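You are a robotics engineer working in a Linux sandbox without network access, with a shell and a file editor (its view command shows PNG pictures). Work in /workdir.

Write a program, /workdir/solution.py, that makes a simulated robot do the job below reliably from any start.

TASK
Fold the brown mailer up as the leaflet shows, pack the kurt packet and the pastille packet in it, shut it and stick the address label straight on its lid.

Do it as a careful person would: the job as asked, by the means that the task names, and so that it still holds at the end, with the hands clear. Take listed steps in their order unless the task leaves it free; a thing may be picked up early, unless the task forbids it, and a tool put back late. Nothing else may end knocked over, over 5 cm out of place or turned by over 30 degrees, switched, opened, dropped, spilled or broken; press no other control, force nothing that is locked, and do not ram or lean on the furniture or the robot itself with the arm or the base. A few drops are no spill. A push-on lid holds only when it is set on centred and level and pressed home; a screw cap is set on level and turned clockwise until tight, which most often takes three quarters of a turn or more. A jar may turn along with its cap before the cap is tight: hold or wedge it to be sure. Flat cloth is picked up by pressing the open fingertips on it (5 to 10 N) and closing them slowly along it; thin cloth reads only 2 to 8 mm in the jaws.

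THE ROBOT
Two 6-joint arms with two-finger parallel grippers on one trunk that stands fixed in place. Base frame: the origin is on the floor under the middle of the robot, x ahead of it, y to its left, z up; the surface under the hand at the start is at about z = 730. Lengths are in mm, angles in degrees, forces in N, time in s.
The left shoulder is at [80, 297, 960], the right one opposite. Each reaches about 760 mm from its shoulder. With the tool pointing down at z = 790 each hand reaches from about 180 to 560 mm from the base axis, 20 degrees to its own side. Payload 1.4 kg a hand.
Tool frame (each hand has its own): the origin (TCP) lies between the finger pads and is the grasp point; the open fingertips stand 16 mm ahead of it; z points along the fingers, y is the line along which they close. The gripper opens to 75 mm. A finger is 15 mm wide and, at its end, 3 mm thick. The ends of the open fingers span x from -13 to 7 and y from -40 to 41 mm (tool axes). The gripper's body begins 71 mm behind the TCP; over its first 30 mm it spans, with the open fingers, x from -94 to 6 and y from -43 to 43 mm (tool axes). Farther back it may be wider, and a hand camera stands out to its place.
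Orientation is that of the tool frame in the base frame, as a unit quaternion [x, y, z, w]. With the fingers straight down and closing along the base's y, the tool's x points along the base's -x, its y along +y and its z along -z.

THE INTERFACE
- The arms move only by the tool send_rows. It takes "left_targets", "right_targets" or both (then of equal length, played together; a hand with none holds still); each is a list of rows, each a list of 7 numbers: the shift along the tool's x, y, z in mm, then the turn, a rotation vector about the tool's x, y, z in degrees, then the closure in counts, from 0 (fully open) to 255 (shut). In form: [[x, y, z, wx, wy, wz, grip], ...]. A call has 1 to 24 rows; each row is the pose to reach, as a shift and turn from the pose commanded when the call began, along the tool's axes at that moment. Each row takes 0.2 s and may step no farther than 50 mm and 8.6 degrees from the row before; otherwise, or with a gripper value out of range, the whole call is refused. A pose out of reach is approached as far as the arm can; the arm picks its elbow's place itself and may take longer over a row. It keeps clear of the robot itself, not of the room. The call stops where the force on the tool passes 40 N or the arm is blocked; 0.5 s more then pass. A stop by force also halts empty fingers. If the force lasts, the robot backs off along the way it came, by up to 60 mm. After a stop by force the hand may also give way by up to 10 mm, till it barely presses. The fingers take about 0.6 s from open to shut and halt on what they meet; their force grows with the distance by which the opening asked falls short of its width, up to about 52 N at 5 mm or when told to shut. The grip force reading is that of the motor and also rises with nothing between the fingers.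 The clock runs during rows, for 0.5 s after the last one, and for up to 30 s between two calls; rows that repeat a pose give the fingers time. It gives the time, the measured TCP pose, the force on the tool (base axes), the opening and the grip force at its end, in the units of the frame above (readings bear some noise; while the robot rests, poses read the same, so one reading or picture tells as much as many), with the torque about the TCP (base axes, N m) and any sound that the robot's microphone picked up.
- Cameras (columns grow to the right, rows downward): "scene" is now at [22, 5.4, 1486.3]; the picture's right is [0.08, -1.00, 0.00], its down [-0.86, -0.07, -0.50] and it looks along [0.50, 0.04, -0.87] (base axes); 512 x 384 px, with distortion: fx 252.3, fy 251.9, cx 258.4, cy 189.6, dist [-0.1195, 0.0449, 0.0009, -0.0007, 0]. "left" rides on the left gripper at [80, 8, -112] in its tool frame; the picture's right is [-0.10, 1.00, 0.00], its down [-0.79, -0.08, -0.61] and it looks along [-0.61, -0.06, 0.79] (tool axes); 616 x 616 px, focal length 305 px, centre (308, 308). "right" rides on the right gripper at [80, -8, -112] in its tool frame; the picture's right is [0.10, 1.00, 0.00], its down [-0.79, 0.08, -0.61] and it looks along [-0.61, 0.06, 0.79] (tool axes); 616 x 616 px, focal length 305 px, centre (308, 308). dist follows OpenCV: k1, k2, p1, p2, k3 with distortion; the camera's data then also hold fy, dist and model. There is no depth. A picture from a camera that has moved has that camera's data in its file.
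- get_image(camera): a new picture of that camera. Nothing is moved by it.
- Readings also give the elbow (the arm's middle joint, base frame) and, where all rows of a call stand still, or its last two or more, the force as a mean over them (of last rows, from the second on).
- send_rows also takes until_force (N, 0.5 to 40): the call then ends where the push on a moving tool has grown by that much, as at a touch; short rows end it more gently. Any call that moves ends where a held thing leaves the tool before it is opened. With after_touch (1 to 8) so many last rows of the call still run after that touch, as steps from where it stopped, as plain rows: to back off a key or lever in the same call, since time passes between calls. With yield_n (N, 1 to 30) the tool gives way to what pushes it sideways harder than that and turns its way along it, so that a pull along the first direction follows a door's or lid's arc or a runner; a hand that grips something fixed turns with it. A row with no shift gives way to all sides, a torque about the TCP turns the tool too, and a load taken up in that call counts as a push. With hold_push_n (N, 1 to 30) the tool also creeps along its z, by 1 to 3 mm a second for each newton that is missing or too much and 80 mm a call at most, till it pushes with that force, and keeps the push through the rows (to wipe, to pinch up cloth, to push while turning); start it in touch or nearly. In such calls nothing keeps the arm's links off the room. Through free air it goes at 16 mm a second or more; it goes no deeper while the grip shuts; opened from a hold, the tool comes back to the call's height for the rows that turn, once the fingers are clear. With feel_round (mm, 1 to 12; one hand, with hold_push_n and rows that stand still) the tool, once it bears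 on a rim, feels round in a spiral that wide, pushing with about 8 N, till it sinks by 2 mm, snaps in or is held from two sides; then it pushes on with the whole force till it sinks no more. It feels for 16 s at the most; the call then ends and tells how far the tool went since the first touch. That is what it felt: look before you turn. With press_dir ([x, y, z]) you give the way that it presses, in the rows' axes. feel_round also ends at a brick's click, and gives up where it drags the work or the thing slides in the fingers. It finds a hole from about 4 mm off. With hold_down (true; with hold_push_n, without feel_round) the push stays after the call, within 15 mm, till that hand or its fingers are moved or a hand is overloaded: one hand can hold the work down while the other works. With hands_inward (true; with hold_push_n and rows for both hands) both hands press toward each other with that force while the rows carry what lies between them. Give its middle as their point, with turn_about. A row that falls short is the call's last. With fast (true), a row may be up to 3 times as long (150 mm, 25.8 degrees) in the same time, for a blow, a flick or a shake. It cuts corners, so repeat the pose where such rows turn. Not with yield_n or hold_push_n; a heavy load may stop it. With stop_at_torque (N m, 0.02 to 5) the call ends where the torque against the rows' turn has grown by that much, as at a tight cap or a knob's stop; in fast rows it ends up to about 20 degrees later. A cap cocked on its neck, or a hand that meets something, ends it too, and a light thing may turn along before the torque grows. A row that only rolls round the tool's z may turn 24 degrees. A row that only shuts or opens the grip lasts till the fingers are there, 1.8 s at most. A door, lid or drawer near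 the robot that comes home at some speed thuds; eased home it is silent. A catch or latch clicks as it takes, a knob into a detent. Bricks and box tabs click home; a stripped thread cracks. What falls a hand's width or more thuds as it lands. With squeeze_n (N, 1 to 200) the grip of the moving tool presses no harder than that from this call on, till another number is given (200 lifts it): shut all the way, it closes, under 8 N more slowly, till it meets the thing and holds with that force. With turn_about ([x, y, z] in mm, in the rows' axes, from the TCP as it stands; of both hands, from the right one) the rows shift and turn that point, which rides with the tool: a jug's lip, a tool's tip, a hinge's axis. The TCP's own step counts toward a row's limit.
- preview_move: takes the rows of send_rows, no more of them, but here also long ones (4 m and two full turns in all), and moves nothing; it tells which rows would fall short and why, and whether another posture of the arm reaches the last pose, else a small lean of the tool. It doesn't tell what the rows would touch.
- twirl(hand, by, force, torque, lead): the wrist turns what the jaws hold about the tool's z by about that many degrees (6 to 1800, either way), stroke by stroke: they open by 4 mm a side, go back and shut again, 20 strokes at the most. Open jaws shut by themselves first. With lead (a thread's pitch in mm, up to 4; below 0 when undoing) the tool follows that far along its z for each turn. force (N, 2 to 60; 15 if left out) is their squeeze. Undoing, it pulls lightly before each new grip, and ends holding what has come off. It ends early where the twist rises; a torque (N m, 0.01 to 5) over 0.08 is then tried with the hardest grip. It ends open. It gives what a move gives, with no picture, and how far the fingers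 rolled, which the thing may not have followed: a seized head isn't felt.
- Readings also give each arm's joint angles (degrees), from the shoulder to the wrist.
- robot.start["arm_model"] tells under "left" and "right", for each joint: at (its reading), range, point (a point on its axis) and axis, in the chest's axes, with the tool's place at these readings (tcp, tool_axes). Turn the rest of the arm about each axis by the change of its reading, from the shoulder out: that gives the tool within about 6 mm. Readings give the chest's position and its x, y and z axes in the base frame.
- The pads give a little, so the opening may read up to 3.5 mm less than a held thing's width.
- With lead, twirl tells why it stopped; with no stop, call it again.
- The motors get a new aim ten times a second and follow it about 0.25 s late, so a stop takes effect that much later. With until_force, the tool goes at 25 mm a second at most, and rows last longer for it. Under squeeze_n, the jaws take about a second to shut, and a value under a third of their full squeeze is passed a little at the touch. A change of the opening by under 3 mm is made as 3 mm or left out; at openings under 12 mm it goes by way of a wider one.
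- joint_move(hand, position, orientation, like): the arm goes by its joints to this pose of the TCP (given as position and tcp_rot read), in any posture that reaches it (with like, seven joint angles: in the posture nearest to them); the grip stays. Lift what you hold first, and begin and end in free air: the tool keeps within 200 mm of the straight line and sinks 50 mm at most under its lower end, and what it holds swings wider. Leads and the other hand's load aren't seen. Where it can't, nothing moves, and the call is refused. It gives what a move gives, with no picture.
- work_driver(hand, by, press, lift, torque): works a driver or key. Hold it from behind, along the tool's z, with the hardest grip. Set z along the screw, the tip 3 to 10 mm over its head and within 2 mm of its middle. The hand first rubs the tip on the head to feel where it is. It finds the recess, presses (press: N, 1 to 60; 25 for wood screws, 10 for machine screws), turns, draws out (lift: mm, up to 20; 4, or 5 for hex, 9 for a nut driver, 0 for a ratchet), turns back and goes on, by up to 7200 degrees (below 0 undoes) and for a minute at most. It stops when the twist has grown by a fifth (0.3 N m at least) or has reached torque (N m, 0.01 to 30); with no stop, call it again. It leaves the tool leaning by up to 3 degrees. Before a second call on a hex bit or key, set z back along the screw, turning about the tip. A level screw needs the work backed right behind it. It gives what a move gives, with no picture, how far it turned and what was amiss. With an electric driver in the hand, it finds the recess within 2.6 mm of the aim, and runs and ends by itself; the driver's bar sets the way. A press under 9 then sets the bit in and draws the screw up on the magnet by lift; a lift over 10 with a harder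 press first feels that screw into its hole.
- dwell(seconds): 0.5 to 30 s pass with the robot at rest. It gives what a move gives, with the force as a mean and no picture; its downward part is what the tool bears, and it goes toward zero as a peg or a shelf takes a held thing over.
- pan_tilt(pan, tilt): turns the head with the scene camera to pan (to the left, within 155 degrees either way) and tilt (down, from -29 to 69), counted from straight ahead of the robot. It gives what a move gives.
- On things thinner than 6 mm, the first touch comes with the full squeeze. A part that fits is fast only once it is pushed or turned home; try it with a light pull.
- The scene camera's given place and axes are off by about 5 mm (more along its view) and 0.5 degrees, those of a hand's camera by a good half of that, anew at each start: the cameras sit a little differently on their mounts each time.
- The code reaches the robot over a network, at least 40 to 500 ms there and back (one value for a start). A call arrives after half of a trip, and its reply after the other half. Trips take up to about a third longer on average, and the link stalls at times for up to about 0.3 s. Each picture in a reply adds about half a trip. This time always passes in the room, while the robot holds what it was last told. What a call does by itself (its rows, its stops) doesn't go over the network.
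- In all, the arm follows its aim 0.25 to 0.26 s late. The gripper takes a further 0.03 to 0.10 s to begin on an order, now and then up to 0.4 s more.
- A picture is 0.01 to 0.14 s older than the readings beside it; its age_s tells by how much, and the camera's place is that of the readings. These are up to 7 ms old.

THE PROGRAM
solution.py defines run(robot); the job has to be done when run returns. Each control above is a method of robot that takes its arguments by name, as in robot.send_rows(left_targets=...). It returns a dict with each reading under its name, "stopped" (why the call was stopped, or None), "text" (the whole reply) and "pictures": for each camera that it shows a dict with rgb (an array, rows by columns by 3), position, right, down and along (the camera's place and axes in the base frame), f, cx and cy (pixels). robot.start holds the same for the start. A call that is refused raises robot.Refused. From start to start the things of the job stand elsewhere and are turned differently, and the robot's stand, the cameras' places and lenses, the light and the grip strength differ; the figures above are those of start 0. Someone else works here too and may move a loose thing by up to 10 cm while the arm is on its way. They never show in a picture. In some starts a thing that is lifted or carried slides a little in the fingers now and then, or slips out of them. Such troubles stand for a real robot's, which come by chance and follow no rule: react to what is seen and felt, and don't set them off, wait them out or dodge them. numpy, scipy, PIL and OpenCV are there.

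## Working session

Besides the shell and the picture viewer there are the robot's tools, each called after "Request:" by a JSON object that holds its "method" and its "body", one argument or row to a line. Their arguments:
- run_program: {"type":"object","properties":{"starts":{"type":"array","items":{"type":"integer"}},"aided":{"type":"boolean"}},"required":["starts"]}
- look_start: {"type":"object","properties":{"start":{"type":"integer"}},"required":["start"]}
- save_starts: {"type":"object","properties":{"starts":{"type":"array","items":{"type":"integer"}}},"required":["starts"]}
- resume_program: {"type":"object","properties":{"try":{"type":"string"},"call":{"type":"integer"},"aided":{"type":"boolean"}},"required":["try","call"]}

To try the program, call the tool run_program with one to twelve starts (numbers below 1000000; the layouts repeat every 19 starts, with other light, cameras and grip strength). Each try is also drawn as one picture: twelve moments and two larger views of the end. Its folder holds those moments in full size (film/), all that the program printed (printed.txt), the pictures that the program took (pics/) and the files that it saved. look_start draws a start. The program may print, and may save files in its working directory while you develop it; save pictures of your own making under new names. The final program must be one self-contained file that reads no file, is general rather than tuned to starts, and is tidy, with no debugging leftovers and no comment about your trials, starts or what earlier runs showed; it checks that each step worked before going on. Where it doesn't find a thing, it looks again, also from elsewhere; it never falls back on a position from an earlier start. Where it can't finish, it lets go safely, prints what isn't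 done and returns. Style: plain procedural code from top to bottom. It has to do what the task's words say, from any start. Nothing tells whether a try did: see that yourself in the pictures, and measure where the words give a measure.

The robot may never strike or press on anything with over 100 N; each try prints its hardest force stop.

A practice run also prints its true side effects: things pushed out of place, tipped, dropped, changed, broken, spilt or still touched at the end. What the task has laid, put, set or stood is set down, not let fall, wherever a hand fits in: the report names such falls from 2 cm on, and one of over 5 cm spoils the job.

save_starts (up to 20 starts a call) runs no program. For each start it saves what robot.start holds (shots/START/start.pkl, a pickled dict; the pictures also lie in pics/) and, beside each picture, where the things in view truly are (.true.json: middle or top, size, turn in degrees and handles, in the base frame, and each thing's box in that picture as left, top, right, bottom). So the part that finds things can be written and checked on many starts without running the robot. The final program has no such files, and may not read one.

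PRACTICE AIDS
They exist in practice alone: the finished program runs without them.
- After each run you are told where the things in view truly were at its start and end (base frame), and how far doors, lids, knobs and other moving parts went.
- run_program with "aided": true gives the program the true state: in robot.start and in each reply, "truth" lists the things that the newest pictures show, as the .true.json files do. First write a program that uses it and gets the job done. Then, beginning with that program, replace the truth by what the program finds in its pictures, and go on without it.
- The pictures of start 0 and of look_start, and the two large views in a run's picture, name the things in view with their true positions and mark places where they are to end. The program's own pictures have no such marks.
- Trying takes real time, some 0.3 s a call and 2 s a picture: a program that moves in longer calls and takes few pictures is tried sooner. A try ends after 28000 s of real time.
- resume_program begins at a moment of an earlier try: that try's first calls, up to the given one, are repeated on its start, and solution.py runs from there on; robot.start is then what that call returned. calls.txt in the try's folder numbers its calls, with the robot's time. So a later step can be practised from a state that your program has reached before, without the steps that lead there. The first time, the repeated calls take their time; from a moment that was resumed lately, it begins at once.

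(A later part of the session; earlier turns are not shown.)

```bash
cd /workdir; cat src/g_fold.py
```

```text
# ---------------------------------------------------------------- creasing

def pin(p, R, load=10):
    """Holds the mailer down with shut fingertips."""
    p = touching(p, R)
    return [way(p + z * UP, R) for z in (10, 4, 0)] + [way(p, R, -press * UP) for press in (2, (2 * load + 6) / 5, (4 * load + 2) / 5, load, load)]


def unpin(h, rise=15):
    at_rest = stay(h, force=(0, 0, 0))
    return [stay(h, force=S.arm[h].force / 2), at_rest, way(at_rest.p + 12 * UP, at_rest.R), way(at_rest.p + rise * UP, at_rest.R, step=45)]


def outward(name):
    return along(*PANELS[name].out)


def finger(R, out, opening):
    """The inner corner of the end of the finger on that side."""
    return vec(4.5, np.sign(R[:, 1] @ out) * opening / 2, 16)


def swung(name, edge, angle, reach=1.0, under=0.0):
    """A point of a panel, a share of the way from its crease to the given edge, with the panel at this angle."""
    panel, edge = PANELS[name], vec(*edge, CARD / 2)
    p = edge - panel.out * ((edge - panel.crease) @ panel.out) * (1 - reach) - under * UP
    return on_panel(name, p, **{name: angle})


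def pry_tuck(x, press):
    """Raises the tuck's edge by friction, far enough for it to stay off the table; False if the finger lost the edge."""
    out, held, holding = outward('tuck'), at(0, 20, CARD), slanted(outward('front'), 35, 12)
    R, start = slanted(out, 12), at(x, 308, 0.5)
    fly({'left': route('left', start + 7 * out + 22 * UP, R, opening=45, point=finger(R, out, 45), over=TABLE + 100),
         'right': route('right', held + 24 * UP, holding, opening=0, over=TABLE + 100)})
    against = pin(held, holding, 12)
    move({'left': [way(start + 7 * out + z * UP, R) for z in (10, 4, 0)] + [way(start + 7 * out, R, -3 * UP, hold=2)], 'right': against})
    floor = np.clip(where('left')[2] - start[2], -5, 5) * UP
    acting = [way(start + floor + gap * out, R, -press * UP - push * out)
              for gap, push in ((4, 2), (2, 3.5), (0, 4.5), (0, 5.5), (0, 6.3), (0, 7), (0, 7.5), (0, 8), (0, 8), (0, 8))]

    def edge(lid):
        return on_panel('tuck', (x, 308, 1), back=min(lid, 9), lid=lid, tuck=min(lid / 4, 4)) + floor

    for a in (0, 0, 0.15, 0.3, 0.6, 1, 1.4, 2, 2.7, 3.5, 4.5, 5.5, 6.5, 7.7, 9, 11, 13, 15, 17, 19, 21, 23, 24, 24):
        radial = unit(edge(a) - on_panel('lid', (x, 127, 1), back=min(a, 9)))
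        acting.append(way(edge(a), R, -8 * radial + min(1.3, a / 6) * np.cross(along(1, 0, 0), radial)))
    move({'left': acting, 'right': [way(against[-1].p, holding, -12 * UP + max(0, -w.force @ out - 2.5) * out) for w in acting]})
    overrun = (edge(24) - where('left')) @ radial;say('  overrun',overrun.round())
    move({'left': [way(edge(18), R, -4 * radial), way(edge(12), R, -1 * radial), way(edge(7) + 8 * out, R), way(edge(6) + 30 * out, R)],
          'right': [way(against[-1].p, holding, -12 * UP + push * out) for push in (1, 0)]})
    return overrun < 20


def break_back():
    """Gets a finger under the raised tuck and lifts it till the back wall's crease gives."""
    out = outward('tuck')
    R = slanted(out, 45, 10)
    edge = on_panel('tuck', (0, 308, 0), back=1, lid=6, tuck=1) if S.box['lid'] < 3 else on_panel('tuck', (0, 308, 0))
    below = edge - min(20, 0.5 * (edge[2] - TABLE)) * UP
    ways = [way(below + 27 * out + 28 * UP, R, opening=75, point=finger(R, out, 75), swing=8), way(below + 17 * out + 7 * UP, R),
            way(below + 10 * out, R, hold=1), way(below - 5 * out, R, step=8), way(below - 25 * out + 8 * UP, R, 0.5 * UP, step=10)]
    for a in (9, 14, 20, 27, 34, 41, 48, 48, 48, 36, 24, 14):
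        ways.append(way(on_panel('tuck', (0, 280, 0), back=max(a, S.box['back']), lid=8, tuck=0), R, 1.2 * UP))
    move({'left': ways + [way(ways[-1].p + 50 * out, R), way(ways[-1].p + 50 * out + 30 * UP, R, opening=0, point=TIP)]})


def tuck_height():
    return on_panel('tuck', (0, 308, 0))[2] - TABLE


def lift_lid_end(least):
    """Creases the blank's back so far that the tuck stands this high off the table."""
    out = outward('tuck')
    for x, press in ((0, 1.8), (-25, 2.6), (25, 1.3), (0, 2.2), (-25, 3.2), (25, 1.8), (0, 2.6), (0, 1.5)):
        try:
            if tuck_height() > 13:
                R, held, holding = slanted(out, 45, 10), at(0, 20, CARD), slanted(-out, 35, 12)
                fly({'left': route('left', at(0, 365, 90), R, opening=75, over=TABLE + 130),
                     'right': route('right', held + 24 * UP, holding, opening=0, over=TABLE + 100)})
                move({'right': pin(held, holding, 12)})
                break_back()
            elif pry_tuck(x, press):
                break_back()
            move({'right': unpin('right', 60)})
        except Stopped:
            recover()
        look({'back': 12, 'lid': 6}, {'back': 1, 'lid': 3}, x=10, y=10)
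        if tuck_height() > least:
            return
        if not is_at(S.first_place, 2) and tuck_height() < 35:
            drag_blank(S.first_place)
    raise GiveUp('the lid could not be lifted off the table')


def beside(h, name, edge, backward):
    """The route that lays an open finger next to a flat panel's edge."""
    out = outward(name)
    R, p = slanted(out, 45, backward), swung(name, edge, 0) + 14 * out + (5.5 + backward / 6) * UP
    return route(h, p + 20 * UP, R, opening=75, point=finger(R, out, 75), over=TABLE + 100) + [way(p + 6 * UP, R), way(p, R)]


def slip_under(h, name, far=34):
    now, out = stay(h), outward(name)
    move({h: [way(now.p - 18 * out + UP, now.R, step=9), way(now.p - far * out + 5 * UP, now.R, step=9, hold=1)]})


def felt_angle(h, name):
    """The angle round a panel's crease at which the fingertip stands."""
    panel = PANELS[name]
    p = apply(inverse(frames(S.box)[panel.parent]), where(h)) - panel.crease
    return np.degrees(np.arctan2(p[2], p @ panel.out))


def raise_front():
    """Tips the blank by pressing its lid down, gets a finger under the front wall and bends it over."""
    out, edge, holding = outward('front'), (30, -126.3), slanted(outward('back'), 35, 12)
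    fly({'left': route('left', on_panel('lid', (0, 215, 30)), holding, opening=0, over=TABLE + 130), 'right': beside('right', 'front', edge, 10)})
    move({'left': [way(at(0, 215, 25), holding, step=15)] + pin(at(0, 215, CARD), holding, 4)})
    slip_under('right', 'front')
    move({'left': unpin('left', 25) + [way(at(0, 205, 90), holding, step=20), way(at(30, 8, 60), holding, step=45), way(at(30, 8, 25), holding)]
          + pin(at(30, 8, CARD), holding, 14)})
    R = stay('right').R

    def at_angle(a, push):
        return way(swung('front', edge, a, 0.82, 1.5), R, frames({**S.box, 'front': a})['front'][:3, 2] * push)

    ways = [way(stay('right').p, R, 1.75 * (UP - out), opening=w, point=finger(R, out, w)) for w in (59, 42, 26)]
    ways += [at_angle(a, push) for a, push in ((22, 4.2), (30, 5.6), (40, 7), (50, 7))]
    for push in (7, 9, 11):
        move({'right': ways + [at_angle(55, push)] * 2})
        ways = [];say('  felt',felt_angle('right', 'front').round())
        if felt_angle('right', 'front') > 58:
            break
    ways = [at_angle(a, np.interp(a, (90, 135), (4.5, 7))) for a in (70, 81, 92, 103, 114, 125, 136, 136, 136)]
    ways += [at_angle(a, push) for a, push in ((120, 2.8), (104, 0.7), (88, 0), (72, 0), (58, 0))]
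    move({'right': ways + [way(ways[-1].p + 30 * (out + UP), R), way(ways[-1].p + 30 * out + 70 * UP, R)]})
    move({'left': unpin('left', 90)})


def stand_lid_up():
    """Pinches the tuck and swings lid and back wall up together, keeping them taut."""
    out, start = outward('back'), dict(S.box)
    held, holding = at(0, 10, CARD), slanted(-out, 22, 12)

    def on_tuck(back, y=274.0, push=0.0, pull=0.0, **more):
        left = np.interp(back, (start['back'], 60), (1, 0))
        bends = {'back': back, 'lid': start['lid'] * left - 4 * (1 - left), 'tuck': start['tuck'] * left}
        T = frames({**S.box, **bends})['tuck']
        R = slanted(out, min(66, 90 - sum(bends.values())), np.interp(S.box['y'], (-10, 90), (20, 42)))
        return way(apply(T, (-5, y, CARD / 2)), R, push * T[:3, 2] + pull * T[:3, 1], swing=8.3, step=45, **more)

    first = on_tuck(start['back'], 335)
    fly({'left': route('left', first.p, first.R, opening=60, over=TABLE + 150),
         'right': route('right', held + 24 * UP, holding, opening=0, over=TABLE + 100)})
    ways = [on_tuck(start['back'], 305), on_tuck(start['back'], hold=1), on_tuck(start['back'], opening=0, hold=3)]
    move({'left': ways, 'right': pin(held, holding, 14)})
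    check_grip('left', CARD)
    ways = [on_tuck(a, push=1.8, pull=np.interp(a, (45, 70), (3.5, 0))) for a in np.r_[start['back'] + 2, np.arange(start['back'] + 6, 98, 7), 98]]
    ways += [on_tuck(a) for a in (90, 78, 66, 56)]
    move({'left': ways + [on_tuck(52, opening=60, hold=2), on_tuck(52, 310), on_tuck(52, 345)]})
    move({'right': unpin('right', 60)})


def raise_back():
    """Bends the back wall far over with shut fingertips, so that it stays well up."""
    out, start = outward('back'), S.box['back']
    backward = np.interp(S.box['y'], (-10, 90), (20, 36))
    R, held, holding = slanted(out, 63, backward), at(0, -18, CARD), slanted(-out, 18, 12)

    def behind(back, push=0.0):
        T = frames({**S.box, 'back': back})['back']
        return way(apply(T, (0, 114, -4)), slanted(out, np.interp(back, (55, 90), (63, 52)), backward), push * T[:3, 2], step=45)

    fly({'left': [way(at(0, 320, 170), stay('left').R, opening=0, step=45), way(at(0, 300, 70), R, step=45, swing=14), way(at(0, 220, 30), R, step=45)],
         'right': route('right', held + 24 * UP, holding, opening=0)})
    ways = [way(at(0, y, z), R) for y, z in ((200, 24), (180, 20), (165, 18), (150, 16), (140, 16), (130, 16), (121, 17), (113, 18))]
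    ways += [behind(a, np.interp(a, (start, 110, 126), (1, 4.2, 7.5))) for a in np.r_[np.linspace(start + 4, 126, 9), 126, 126]]
    ways += [behind(a, push) for a, push in ((112, 3), (95, 1), (75, 0), (55, 0))]
    against = pin(held, holding, 14)
    against += [way(against[-1].p, holding, against[-1].force + max(0, -w.force @ out - 3) * out) for w in ways[8:]]
    move({'left': ways + [way(at(0, 170, 60), R), way(at(0, 290, 150), R, step=45)], 'right': against})
    move({'right': unpin('right', 90)})


def ready(h):
    """The route to a place beside the mailer from which the hand's camera sees it."""
    return route(h, at(200 * ACROSS[h], -30, 150), slanted(outward(h + ' outer'), 20, 5), over=TABLE + 130)


def front_grip(h, place=None, angle=85, x=35):
    """Where a hand pinches the upright front wall with the mailer at this place."""
    box = {**S.box, **dict(zip(PLACE, place_of(S.box) if place is None else place)), 'front': angle}
    return apply(frames(box)['front'], (x * ACROSS[h], -104, CARD / 2)), rz(box['yaw']) @ rx(85 - angle) @ rz(90 - 90 * SIDE[h]) @ ry(-23) @ DOWN


def take_front(h, others, **grip):
    """Pinches the front wall and draws it upright; a second try reaches for a wall that leans farther out."""
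    p, R = front_grip(h, **grip)
    for out, dip in ((12, 2), (22, 15)):
        start = p + out * outward('front') - dip * UP
        fly({h: route(h, start + (45 + dip) * UP, R, opening=70, over=TABLE + 135), **others})
        move({h: [way(start + 15 * UP, R), way(start, R, hold=1), way(p, R, opening=0, hold=3)]})
        if holds(h, CARD):
            return
        move({h: [way(p, R, opening=30, hold=1), way(p + 50 * UP, R)]})
        others = {}
    raise Stopped('the front wall was missed')


def leave_front(h, p, spring=6):
    R, aside = stay(h).R, p + spring * outward('front')
    return [way(p, R), way(aside, R, opening=50, hold=2), way(aside - 60 * R[:, 2], R)]


def slide_to(h, goal):
    """Takes the mailer by its front wall and slides it to another place."""
    take_front(h, {OTHER[h]: ready(OTHER[h])} if abs(wrap(goal[2] - S.box['yaw'])) < 30 else {}, angle=90, x=55)
    path = best_path(outline(S.box), place_of(S.box), goal, held=True)
    length = max(abs(path[-1, 2] - path[0, 2]) / 6, np.linalg.norm(path[-1, :2] - path[0, :2]) / 20)
    places = [[np.interp(t, np.linspace(0, 1, len(path)), c) for c in path.T] for t in eased(length, 1)]
    move({h: [way(*front_grip(h, place, 90, 55), step=45, swing=8.3) for place in places + places[-1:]]})
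    S.box.update(zip(PLACE, goal))
    move({h: leave_front(h, stay(h).p, 9)})
    fly({h: ready(h) for h in SIDE})


def bring_to(h, goal):
    """Slides the mailer to this place till a look shows it there."""
    for _ in range(4):
        before = dict(zip(PLACE, place_of(S.box)))
        try:
            slide_to(h, goal)
        except Stopped:
            recover()
        look({**dict(zip(PLACE, goal)), 'front': 69}, before, x=12, y=12, yaw=6)
        if is_at(goal, 1.3):
            return
    raise GiveUp('the mailer would not slide into place')


def carry_round():
    """Turns the mailer so that its sides point to the two arms."""
    R = front_grip('left')[1]
    fly({'right': rest('right'), 'left': [way(at(0, 290, 150), stay('left').R), way(at(-20, 280, 255), R, step=45, swing=14),
                                          way(at(-35, 170, 255), R, step=60), way(at(-35, -40, 130), R, step=70)]})
    bring_to('left', S.place_for['right'])


def pushing(p, R, way_on):
    """Where the shut fingertips are when their end touches p on its way in this direction."""
    return p + 5.5 * R[:, 0] - way_on * (abs(way_on @ R) @ (8, 3, 0))


def ear_ways(h, wall):
    """Ways for shut fingertips that get behind an ear and bend it far in; its wall gives as it is pushed."""
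    name, out, back = '%s %s ear' % (h, wall), outward(h + ' outer'), wall == 'back'
    ways = []
    for a, push in ((-40, 0), (-24, 0), (-8, 0.3), (8, 1.2), *((a, 2.1) for a in range(22, 62, 13)), *((a, 1.7) for a in range(75, 168, 14)),
                    (168, 2.5), (168, 2.5), (146, 0.5), (121, 0), (96, 0), (71, 0)):
        R = slanted(out, np.interp(a, (20, 90), (45, 30)), np.interp(a, (20, 110), (5, 15) if back else (14, 8)))
        T = frames({**S.box, name: a, wall: S.box[wall] + 8 * push * cos(a)})[name]
        p = apply(T, (ACROSS[h] * np.interp(a, (40, 100), (133, 140)), 93 if back else -99, 0))
        ways.append(way(np.maximum(pushing(p, R, T[:3, 2]), touching(vec(p[0], p[1], TABLE + 7), R) * UP - (999, 999, 0)), R, push * T[:3, 2]))
    return ways


def across(h, x, z, y=-10):
    """A point so far out toward this hand's side, and so high."""
    return at(ACROSS[h] * x, y, z)


def fold_ears(h):
    """Bends in those ears of a side that still stand out while the other hand holds the base down."""
    other, out = OTHER[h], outward(h + ' outer')
    held, holding = across(h, 15, CARD), slanted(-out, 25, 12)
    for k, wall in enumerate(wall for wall in ('front', 'back') if S.box['%s %s ear' % (h, wall)] < 60):
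        ways = ear_ways(h, wall)
        routes = {h: route(h, ways[0].p + 45 * out + 25 * UP, ways[0].R, opening=0, over=TABLE + 120)}
        fly(routes if k else {**routes, other: route(other, held + 24 * UP, holding, opening=0, over=TABLE + 120)})
        ways = ([way(ways[0].p + 45 * out + 4 * UP, ways[0].R, hold=1), way(ways[0].p + 20 * out + 2 * UP, ways[0].R)] + ways
                + [way(ways[-1].p + 60 * UP + 15 * out, ways[-1].R)])
        S.ears=getattr(S,'ears',0)+(h=='right' and wall=='front');S.trace=2*(S.ears==2 and wall=='front' and h=='right')
        move({h: ways} if k else {h: ways, other: pin(held, holding, 14)});S.trace=0
    move({other: unpin(other, 100)})
    fly({side: ready(side) for side in SIDE})


def raise_side(h):
    """Lifts the mailer by its front wall to get a finger under a side flap, sets it down and bends the flap upright."""
    other, outer, edge, out = OTHER[h], h + ' outer', (ACROSS[h] * 229.3, -10), outward(h + ' outer')
    take_front(other, {h: beside(h, outer, edge, 28)})
    p, R = front_grip(other)
    move({other: way(p + 42 * UP + 8 * outward('back'), R, step=15)})
    slip_under(h, outer, 28)
    under = stay(h)
    ways = [way(under.p, under.R, opening=w, point=finger(under.R, out, w)) for w in (68, 61, 54, 47, 40, 40, 40, 40)]
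    for a, push in ((14, 1), (22, 1.7), *((a, 2) for a in range(32, 93, 10)), (98, 2), (98, 2), (85, 1), (70, 0.3), (55, 0), (40, 0), (28, 0)):
        ways.append(way(swung(outer, edge, a, 0.83, 1.5), under.R, push * (cos(a) * UP - sin(a) * out)))
    move({h: ways + [way(ways[-1].p + 50 * out + 15 * UP, under.R), way(ways[-1].p + 60 * out + 80 * UP, under.R)],
          other: [way(p + z * UP, R) for z in (24, 12, 6, 3, 0)] + [way(p, R, -press * UP) for press in (2, 5, 8)]})
    move({other: [way(p, R, -3 * UP)] + leave_front(other, p)})


def hold_ends(h):
    """Pinches a back ear and bears down on it till the back wall is upright; the fingers then lie on the front ear and keep that wall up too."""
    other, name, start, out = OTHER[h], h + ' back ear', S.box['back'], outward(h + ' outer')
    backward = np.interp(reach_to(h, across(h, 95, 0, 60)), (455, 505), (6, 22))

    def on_ear(back, press=0.0, skew=0.0, above=0.0, **more):
        share = np.interp(back, (start, 90), (0, 1))
        skew *= min(1, 2 * share)
        p = on_panel(name, (ACROSS[h] * 146, 97, CARD / 2), **{'back': back, name: 88 + skew})
        R = rz(-0.6 * ACROSS[h] * skew) @ slanted(out, -2, backward + (58 - backward) * share)
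        to_crease = unit(np.cross(out, np.cross(at(0, 64, 0) - p, out)))
        return way(p + above * UP, R, press * (0.8 * (1 - share) * (to_crease + UP) - UP), **more)

    first = on_ear(start, above=50)
    take_front(other, {h: route(h, first.p, first.R, opening=36, over=TABLE + 120)}, angle=90, x=50)
    move({h: [on_ear(start, above=15), on_ear(start, hold=1), on_ear(start, opening=0, hold=4)], other: stay(other, force=-3 * UP)}, squeeze_n=10)
    check_grip(h, CARD)
    ways, angles = [on_ear(start, 4)], np.linspace(start, 92, 8)
    for skew in (5, 9, -4):
        move({h: ways + [on_ear(a, 8, skew) for a in angles] + [on_ear(92, 10, skew, hold=2)]}, snaps=1);say('  ends',skew,where(h)[2]-stay(h).p[2]);fine(other,'ends')
        if where(h)[2] > stay(h).p[2] + 0.5:
            break
        ways, angles = [on_ear(a, press, skew) for a, press in ((88, 5), (78, 2), (68, 2), (64, 3))], (64, 64, 72, 79, 86, 92)
    move({h: stay(h, hold=1), other: stay(other)}, squeeze_n=200)
    move({other: leave_front(other, stay(other).p, 0)})
    S.box.update({'front': 88, 'back': 88, name: 90})


def roll_over(h, ease):
    """Pushes a side flap upright and over the ears with one finger, backs its wall with the other and pinches it shut."""
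    other, outer, top, inner, out = OTHER[h], h + ' outer', h + ' top', h + ' inner', outward(h + ' outer')

    def straddle(wall, bend, inward, down, clear=0.0):
        first, y = min(0.75 * bend, 90), np.interp(bend, (110, 160), (10, 28))
        T = frames({**S.box, outer: wall, top: first, inner: bend - first})
        outside = apply(T[outer], (ACROSS[h] * 147, y, -np.interp(bend, (60, 100), (9, 0))))
        inside = apply(T[inner], (ACROSS[h] * np.interp(bend, (50, 110), (197, 210)), y, -clear))
        span = inside - outside
        outward_lean = np.clip(np.degrees(np.arctan2(span[2], -span @ out)), 0, np.interp(wall, (30, 58), (40, 56)))
        R = slanted(out, outward_lean, np.interp(bend, (100, 160), (30, 48)))
        closing = R[:, 1] * np.sign(-R[:, 1] @ out)
        opening = span @ closing if bend > 40 else np.interp(wall, (50, 88), (30, 56))
        return way(inside - closing * opening / 2, R, -inward * out - down * UP, opening=min(75, opening), point=TIP, swing=8.3)

    bent = S.box[top] + S.box[inner]
    if bent < 60:
        steps = [(30, 0, 0, 0, 8), (44, 0, 0.1, -0.1), (58, 0, 0.6, -0.4), (72, 2, 1.2, -0.4), (84, 4, 1.8, -0.2), (91, 8, 3, 0.3),
                 (92, 20, 4.4, 1.6), (92, 32, 5, 3), (92, 44, 4.6, 4.1), (92, 56, 3.7, 4.6), (92, 68, 2.8, 4.4), *[(91, 80, 2, 4.2)] * 4, (91, 92, 1.7, 4)]
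    else:
        steps = [(wall, min(bent, 104), push, 0, 14) for wall, push in ((35, 0), (50, 0.5), (62, 1.5), (74, 2.3), (84, 2.8), (91, 3), (91, 3))]
    steps += [(90, 104, 1.4, 4.5), (90, 116, 1.2, 5.8), (90, 126, 1, 7), (90, 134, 1, 7.5), (90, 142, 1, 7.5), (90, 150, 1, 7), (90, 162, 1.2, 5), (90, 174, 1.5, 3)]
    ways = [straddle(*step) for step in steps]
    fly({h: route(h, ways[0].p + 45 * out + 25 * UP, ways[0].R, opening=ways[0].opening, over=TABLE + 150)})
    ways += [way(ways[-1].p, ways[-1].R, -3 * UP, opening=0, hold=2)]
    held = stay(other)
    easing = np.interp(np.arange(-len(ways), 0), (-15, -12), (0, 1)) * ease
    others = [way(held.p + 6 * e * UP, held.R, held.force * (1 - e) - 0.8 * (w.force @ out) * out) for e, w in zip(easing, ways)]
    move({h: ways, other: others}, snaps=3);fine(h,'roll')
    check_grip(h, 9)
    S.box.update({outer: 90, top: 85, inner: 93})


def drop_tabs(h):
    """Keeps a light pinch on the rolled wall and presses on its ridge with the palm till the tabs click."""
    def pressing(press, backward=51, **more):
        return way(across(h, 95, 67, -35), slanted(outward(h + ' outer'), -1, backward), -press * UP, point=PALM, **more)

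    hardest = 19
    for squeeze in (4, 7, 3, 5):
        move({h: stay(h, hold=1)}, squeeze_n=squeeze);fine(h,'eased')
        borne = go({h: [pressing(press) for press in (4, 9, 13, 16, hardest)] + [pressing(hardest, backward) for backward in (53, 55, 55)]}, snaps=2);fine(h,'pressed%d'%hardest);say(S.clicks,S.last[h+'_ft_force'])
        if S.clicks >= 2:
            S.locked.add(h)
            go({h: [pressing(14, 55), pressing(hardest - 4, 55, opening=24, hold=2)]}, snaps=1);fine(h,'seated')
            break
        hardest += np.clip(33 - np.linalg.norm(S.last[h + '_ft_force']), 0, 4) if borne else -3
        move({h: [pressing(10, 55), pressing(3, 53), pressing(3)]}, snaps=1)
        move({h: pressing(3, hold=2)}, squeeze_n=200);fine(h,'again')
    last = pressing(0, 55)
    move({h: [pressing(8, 55), pressing(3, 55, opening=24, hold=1)] + [way(last.p + z * UP, last.R) for z in (10, 75)]}, snaps=1, squeeze_n=200);fine(h,'let go')


def take_side(h):
    """Pinches a rolled side wall."""
    R, p = slanted(outward(h + ' outer'), 0, 22), across(h, 95, 40)
    fly({h: route(h, p - 65 * R[:, 2], R, opening=40)})
    move({h: [way(p, R, step=20, hold=1), way(p, R, opening=0, hold=3)]})
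    check_grip(h, 9)


def slide_by_side(goal, press):
    """Slides the mailer, pinched by its left wall, to this place and bears down on it there."""
    start, R, ways = place_of(S.box), stay('left').R, []
    for t in eased(max(np.linalg.norm((goal - start)[:2]) / 20, abs(goal[2] - start[2]) / 5), 1):
        S.box.update(zip(PLACE, start + t * (goal - start)))
        ways.append(way(across('left', 95, 40), rz(t * (goal[2] - start[2])) @ R))
    move({'left': ways + [way(ways[-1].p, ways[-1].R, -share * press * UP) for share in (0, 0.4, 1)]})


def slide_between(goal):
    """Clamps the mailer's side walls between the shut fingertips and slides it to this place."""
    def clamp(h, push=0.0, clear=0.0):
        out = outward(h + ' outer')
        R = slanted(out, 35, 22)
        return way(pushing(across(h, 100 + clear, 30 + clear / 2, -25), R, -out), R, -push * out, point=TIP)

    start = place_of(S.box)
    fly({h: route(h, clamp(h, clear=40).p, clamp(h).R, opening=0, over=TABLE + 130) for h in SIDE})
    ways = {h: [clamp(h, clear=clear) for clear in (25, 12, 4, 0)] + [clamp(h, push) for push in (2.5, 5)] for h in SIDE}
    for t in eased(max(np.linalg.norm((goal - start)[:2]) / 15, abs(goal[2] - start[2]) / 4), 1):
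        S.box.update(zip(PLACE, start + t * (goal - start)))
        for h in SIDE:
            ways[h].append(clamp(h, 5))
    move({h: ways[h] + [clamp(h, push) for push in (5, 2, 0)] + [clamp(h, clear=clear) for clear in (12, 40)] for h in SIDE})
    fly({h: ready(h) for h in SIDE})


def square_up(goal):
    """Slides the walled mailer back to this place if it has strayed."""
    for _ in range(3):
        if is_at(goal, 1.2):
            return
        before = dict(zip(PLACE, place_of(S.box)));say('  square up',before,goal)
        try:
            slide_between(goal)
        except Stopped:
            recover()
        look(dict(zip(PLACE, goal)), before, x=10, y=10, yaw=5)
    if not is_at(goal, 2.5):
        raise GiveUp('the mailer would not slide into place')


def lock_side(h):
    S.clicks = 0
    roll_over(h, h == 'left')
    drop_tabs(h)


def lock_left_side():
    hold_ends('right');S.only='^[FB]|^[oit]L';brief('held')
    lock_side('left')
    held = stay('right')
    move({'right': [way(held.p, held.R, opening=30, hold=2)] + [way(held.p - 50 * held.R[:, 2] + z * UP, held.R) for z in (25, 90)]})
    fly({h: ready(h) for h in SIDE})
    S.box.update(front=87, back=89)


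def lock_right_side():
    """Takes the mailer by its rolled side to where the other side has room, and from there to its place for packing."""
    take_side('left')
    slide_by_side(S.place_for['right'], 10)
    look(x=8, y=8, yaw=4, holding=True)
    lock_side('right')
    fly({'right': route('right', vec(410, -170, TABLE + 160), slanted(own_side('right'), 20, 5), over=TABLE + 130)})
    slide_by_side(PACKING_PLACE, 0)
    held = stay('left')
    move({'left': [way(held.p, held.R, opening=36, hold=2), way(held.p - 75 * held.R[:, 2], held.R)]})
    fly({h: ready(h) for h in SIDE})
```

```bash
cd /workdir; cat src/j_run.py src/i_label.py; sed -n '/^def on_lid/,$p' v/src_070/h_pack.py; grep -n "^def " v/src_070/h_pack.py
```

```text
# ---------------------------------------------------------------- the job

def attempt(step, outcomes, least, tries=3, **spread):
    """Does a step till a look shows that no angle is less than its least; outcomes holds the angles that it may leave."""
    for _ in range(tries):
        before = {name: S.box[name] for name in outcomes[0]}
        try:
            step()
        except Stopped as e:
            recover();say('  FAILED',e)
        look(*outcomes, before, **spread)
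        if all(S.box[name] >= angle for name, angle in least.items()):
            return True
        say('  FAILED', {name: round(S.box[name]) for name in least})
    return False


def insist(done, trouble):
    if not done:
        raise GiveUp(trouble)


def front_wall_up():
    for least in (52, 62, 68):
        lift_lid_end(least)
        if attempt(raise_front, [{'front': 68}], {'front': 55}, 1 + (least == 68), front=6, lid=3):
            return
    raise GiveUp('the front wall stays down')


def back_wall_up():
    insist(attempt(stand_lid_up, [{'back': 38, 'lid': 5}], {'back': 26}, tuck=2), 'the lid stays down')
    insist(attempt(raise_back, [{'back': 47, 'lid': 2}], {'back': 39}, tuck=2) or S.box['back'] > 33, 'the back wall stays down')


def ears_and_side_up(h):
    ears, outer = [h + ' front ear', h + ' back ear'], h + ' outer'
    outcomes = [{**dict(zip(ears, angles)), 'front': 52, 'back': 34} for angles in ((87, 87), (87, 0), (0, 87))]
    insist(attempt(lambda: fold_ears(h), outcomes, dict.fromkeys(ears, 60)), 'an ear stays out')
    S.box.update(dict.fromkeys(ears, 87))
    insist(attempt(lambda: raise_side(h), [{outer: 39, 'front': 68, 'back': 39}], {outer: 24}, x=8, y=8), 'a side wall stays down')


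def lock(h, step):
    names = [h + ' outer', h + ' top', h + ' inner', 'front', 'back']
    rolled, sprung = (90, 85, 93, 87, 89), (50, 33, 70, 68, 42) if h == 'left' else (50, 33, 70, 87, 89)
    for _ in range(4):
        before = [S.box[name] for name in names]
        try:
            step()
        except Stopped as e:
            recover();say('  FAILED',e)
        look(*(dict(zip(names, angles)) for angles in (rolled, sprung, before)), x=8, y=8, yaw=4)
        if h in S.locked and S.box[h + ' outer'] > 80:
            S.box.update(zip(names, rolled))
            return
        S.locked.discard(h);say('  FAILED lock')
    raise GiveUp('a side wall would not lock')


def wings_and_tuck():
    square_up(PACKING_PLACE)
    names = ['left wing', 'right wing', 'lid', 'tuck']
    outcomes = [dict(zip(names, angles)) for angles in ((87, 87, 41, 20), (55, 55, 10, 0))]
    insist(attempt(lambda: (fold_wings(), bend_tuck()), outcomes, dict(zip(names, (70, 70, 28))), x=8, y=8, yaw=4), 'the wings are not between the walls')
    S.box.update(dict.fromkeys(names[:2], 87))


def lid_shut():
    inside, outside = {'lid': 71, 'tuck': 102}, {'lid': 52, 'tuck': 58}
    for _ in range(5):
        square_up(SHUTTING_PLACE)
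        if S.box['tuck'] < 40 and S.box['lid'] < 55:
            attempt(curl_tuck, [{'tuck': 61, 'lid': 39}], {'tuck': 40}, 1, x=8, y=8, yaw=4)
        elif S.box['tuck'] < 80:
            attempt(tuck_in, [inside, outside], {'tuck': 80}, 1, x=8, y=8, yaw=4)
        if S.box['tuck'] >= 80 and attempt(press_home, [{'lid': 90, 'tuck': 89}, {'lid': 66, 'tuck': 55}], {'lid': 84, 'tuck': 75}, 1, x=8, y=8, yaw=4):
            S.box.update(lid=90, tuck=89)
            return
    raise GiveUp('the lid would not shut')


def label_on():
    for _ in range(4):
        if 'label' in S.handled:
            fly({h: ready(h) for h in SIDE})
            look(x=8, y=8)
            if label_shows():
                press_label()
                return
        square_up(PACKING_PLACE);label_shows()
        grip = take_label()
        look(holding=True)
        S.handled.add('label')
        lay_label(grip)
    raise GiveUp('the label could not be taken')


def hands_clear():
    fly({h: rest(h) for h in SIDE});lab('end')
    insist(label_shows(), 'the label is not on the lid')


STAGES = (('laying the blank ready', get_ready),
          ('raising the front wall', front_wall_up),
          ('raising the back wall', back_wall_up),
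          ('turning the mailer', carry_round),
          ('folding the right ears and side', lambda: ears_and_side_up('right')),
          ('sliding the mailer over', lambda: bring_to('right', S.place_for['left'])),
          ('folding the left ears and side', lambda: ears_and_side_up('left')),
          ('locking the left side', lambda: lock('left', lock_left_side)),
          ('locking the right side', lambda: lock('right', lock_right_side)),
          ('packing', pack_both),
          ('folding the wings and the tuck', wings_and_tuck),
          ('shutting the lid', lid_shut),
          ('sticking the label on', label_on),
          ('the last check', hands_clear))


def do(stage):
    try:
        stage()
    except Stopped as e:
        recover();say('  FAILED stage',e)
        stage()
    anchor()


def run(robot):
    begin(robot)
    for k, (_, stage) in enumerate(STAGES):
        try:
            do(stage)
        except (GiveUp, robot.Refused) as trouble:
            recover()
            print('Gave up: %s. Not done: %s.' % (trouble, ', '.join(name for name, _ in STAGES[k:])))
            return
    print('The mailer is folded, packed, shut and labelled.')


# ---------------------------------------------------------------- the label

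FREE = 79  # so much of the label's length stands out of the pinch


def on_label(T, grip, y, z, slope, opening=0.0, pull=0.0, **more):
    """A pinch for the near end of a label that lies at T; its lower fingertip is at (y, z), and the fingers slope so."""
    M = T[:3, :3] @ rx(-slope)
    R = tool(M @ vec(-sin(grip.skew), cos(grip.skew), 0), grip.camera * M[:, 2])
    return way(apply(T, (0, y, z)), R, -pull * T[:3, 1], opening=opening, point=(-1, -grip.camera * opening / 2, 16), swing=8.3, **more)


def scoop(T, grip):
    """Ways that bring the lower finger up under the label's overhang and shut the other on it."""
    y, z, a = -50 + 14 * cos(grip.slope), -14 * sin(grip.slope), grip.slope
    ways = [on_label(T, grip, y - gap * sin(a) - back, z - gap * cos(a), a, 66) for gap, back in ((16, 18), (16, 0), (8, 0), (0, 0))]
    ways += [on_label(T, grip, y + 6 * sin(a), z + 6 * cos(a), a, 56)]
    return ways + [on_label(T, grip, -35, 3, a, opening) for opening in (44, 32, 20, 10, 0, 0, 0)]


def peel(T, grip):
    return [on_label(T, grip, -35 + 0.5 * s, 3 + 0.87 * s, np.interp(s, (0, 40), (grip.slope, 60))) for s in (6, 16, 26, 36, 46, 58, 70, 82, 96, 112, 130, 130, 130)]


def spare_for(w):
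    q = joints_for('right', w.p, w.R, w.point)
    return min(4 * (joint_margin(q) - 3), gap_to_stand('right', balls('right', q, w.opening)) - 8)


def label_grip(T, lid):
    """The flattest and straightest pinch that the right hand can make both at the feeder and on the lid."""
    def cost(grip):
        spare = min(map(spare_for, scoop(T, grip)[::3] + peel(T, grip)[::4] + [on_label(lid, grip, -36, 4, 32, 10), on_label(lid, grip, -5, 70, 50)]))
        return grip.slope + 0.3 * abs(grip.skew) + 4 * max(0, 5 - spare)

    return min((SimpleNamespace(camera=camera, skew=skew, slope=slope)
                for camera in (1, -1) for skew in range(-20, 46, 5) for slope in range(30, 76, 5)), key=cost)


def take_label():
    """Pinches the label's overhang and peels it off the feeder."""
    label = seek('label', 'right')
    T = pose(label.top, rz(label.yaw))
    grip = label_grip(T, lid_top());say('  label', label.top, label.yaw, grip, truth().get('address label'))
    ways = scoop(T, grip)
    fly({'right': route('right', ways[0].p + 60 * UP, ways[0].R, opening=66, point=ways[0].point, over=TABLE + 150)})
    move({'right': [way(ways[0].p + 20 * UP, ways[0].R)] + ways[:1] * 2});lab('before')
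    move({'right': ways[1:5]+ways[4:5]});lab('scooped')
    move({'right': ways[5:]});lab('pinched')
    move({'right': peel(T, grip)});lab('peeled')
    return grip


def lay_label(grip):
    """Sets the label's far end on the lid and lays it down; the left hand holds it there while the pinch lets go."""
    def swung_down(angle, above=0.0, **more):
        return on_label(lid, grip, 50 - FREE * cos(angle), FREE * sin(angle) + above, 32, **more)

    def dab(y, press=6):
        return pin(apply(lid, (0, y, 0)), pressing, press)

    lid = lid_top()
    pressing, first, near = upright('left', 0, 30), swung_down(37, 35), 50 - FREE
    fly({'right': route('right', first.p, first.R, point=first.point, over=lid[2, 3] + 125) + [way(first.p, first.R, hold=2)],
         'left': route('left', apply(lid, (-75, 30, 75)), upright('left', 8, 12), opening=0)});lab('over')
    move({'right': [swung_down(37, above) for above in (20, 10, 5, 2, 2)], 'left': [way(apply(lid, (-60, 40, 60)), pressing)]})
    move({'right': [swung_down(a, 3) for a in (31, 24, 17, 10, 4)] + [swung_down(0, 4, pull=0.5, hold=1)]});lab('laid')
    move({'left': [way(apply(lid, (-10, 38, 30)), pressing)] + dab(38) + [way(apply(lid, (0, 38, 12)), pressing)] + dab(16)
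          + [way(apply(lid, (0, 16, 12)), pressing)] + dab(-6, 8)})
    move({'right': [on_label(lid, grip, near, 4, 32, opening) for opening in (8, 14, 14)]
          + [on_label(lid, grip, near - y, 4, 32, 14) for y in (7, 15, 25, 40)] + [on_label(lid, grip, near - 75, 40, 32, 14)]});lab('left go')
    move({'left': unpin('left', 15) + dab(-35) + unpin_from(dab(-35)[-1])})


def press_label():
    """Dabs the label down along both of its sides."""
    R, lid = lean(S.box['yaw'] - 90, 15), lid_top()
    fly({'left': route('left', apply(lid, (0, 40, 30)), R, opening=52, over=TABLE + 120)})
    ways = []
    for y in (40, 20, 0, -20, -40):
        down = pin(apply(lid, (0, y - 6, 0)), R, 10)
        ways += down + unpin_from(down[-1], 14)
    move({'left': ways + [way(ways[-1].p + 50 * UP, R)]})


def unpin_from(pressed, rise=60):
    return [way(pressed.p, pressed.R, pressed.force / 3), way(pressed.p + 10 * UP, pressed.R), way(pressed.p + rise * UP, pressed.R)]


def lid_top():
    return pose(at(0, 1.7, 66), rz(S.box['yaw']))


def label_shows():
    """Whether the middle of the lid is much paler than its sides."""
    view = take_view('scene')
    middle, sides = (np.nanmedian(sample(view.red, pixels(view, camera_pose(view), apply(lid_top(), [(x, y, 0) for x in xs for y in range(-40, 41, 5)]))))
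                     for xs in (range(-25, 26, 5), (-75, -70, -65, 65, 70, 75)));say('  label shows',middle,sides)
    return middle < sides - 0.25
def on_lid(lid, down=0.0, forward=0.0, clear=0.0, apart=0.0):
    """The left hand's shut fingertips on the middle of the lid."""
    T, R = frames({**S.box, 'lid': lid})['lid'], upright('left', -apart * np.interp(lid, (50, 70), (0.7, 0)), 38)
    return way(pushing(apply(T, (-8, 189, -clear)), R, T[:3, 2]), R, along(0, -forward, -down), point=TIP)


def tuck_in():
    """One hand keeps the tuck bent under while the other lowers the lid, till the tuck is behind the front wall."""
    def on_tuck(apart, lid, tuck, push=0.0, draw=0.0, clear=0.0):
        T, R = frames({**S.box, 'lid': lid, 'tuck': tuck})['tuck'], upright('right', np.clip(lid + tuck - 100, 18 + apart, 48), 18)
        return way(pushing(apply(T, (5, 290, -clear)), R, T[:3, 2]), R, push * T[:3, 2] + draw * T[:3, 1], swing=8.3, point=TIP)

    def lowering(apart):
        steps = [(44, 62, 0, 0, 1.5, 0.5), (44, 72, 1.2, 0, 2.5, 1), (45, 84, 2.3, 0, 3.5, 1.6), (46, 96, 3.3, 0, 4.2, 2.2),
                 (47, 107, 4.2, 0, 4.6, 2.6), (49, 116, 4.8, 0.3, 5.2, 3), (52, 119, 5, 1, 5.5, 3), (56, 119, 5, 1.2, 5.5, 2.8),
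                 (61, 118, 5, 1.2, 5.5, 2.6), (66, 117, 4.8, 1.2, 5.4, 2.4), *[(70, 115, 4.6, 1.2, 5.2, 2.2)] * 2, *[(71, 114, 4.6, 1, 5.5, 2.2)] * 2]
        return {'right': [on_tuck(apart, *step[:4]) for step in steps], 'left': [on_lid(step[0], *step[4:], apart=apart) for step in steps]}

    start, apart = S.box['lid'], leaning_apart(lowering);say('  apart',apart)
    first, above = on_tuck(apart, start, 58, clear=30), on_lid(start, clear=40, apart=apart)
    fly({'right': route('right', first.p, first.R, opening=0, over=first.p[2]), 'left': route('left', above.p, above.R, opening=0, over=above.p[2])})
    move({'left': [on_lid(start, clear=clear, apart=apart) for clear in (25, 10, 3)],
          'right': [on_tuck(apart, start, 58, clear=clear) for clear in (20, 10, 3)]})
    move(lowering(apart))
    last = on_tuck(0, 69, 98)
    move({'right': [on_tuck(0, 70, 105, 2), last, way(last.p + along(0, -15, 6), last.R), way(last.p + along(30, -50, 50), last.R)],
          'left': [on_lid(*step) for step in ((72, 5.5, 1.2), (73, 5.5, 0.5), (74, 6), (75, 7))]})


def press_home():
    if not S.arm['left'].force.any():
        above = on_lid(75, clear=25)
        fly({'left': route('left', above.p, above.R, opening=0) + [on_lid(75, clear=8)]})
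    move({'left': [on_lid(*step) for step in ((78, 8), (82, 9), (86, 10), (90, 11), *[(90, 13)] * 4)]})
    move({'left': unpin('left', 70)})
    fly({h: ready(h) for h in SIDE})
5:def packet_grip(name):
19:def take_packet(name):
35:def put_packet(name, x):
44:def redness_inside():
50:def pack_both():
72:def on_flap(name, p, toward, camera, **angles):
78:def on_wing(h, wing, lid, clear=0.0, down=0.0, **more):
84:def leave_wing(h, lid):
90:def fold_wings():
103:def by_tuck(skew, tuck, lid=42, clear=0.0, force=(0, 0, 0), **more):
109:def take_tuck(skew, tuck, lid):
116:def leave_tuck(skew, tuck, lid):
120:def bend_tuck():
136:def reopen():
144:def upright(h, forward, aside):
149:def leaning_apart(ways_for):
154:def curl_tuck():
179:def on_lid(lid, down=0.0, forward=0.0, clear=0.0, apart=0.0):
185:def tuck_in():
208:def press_home():
```

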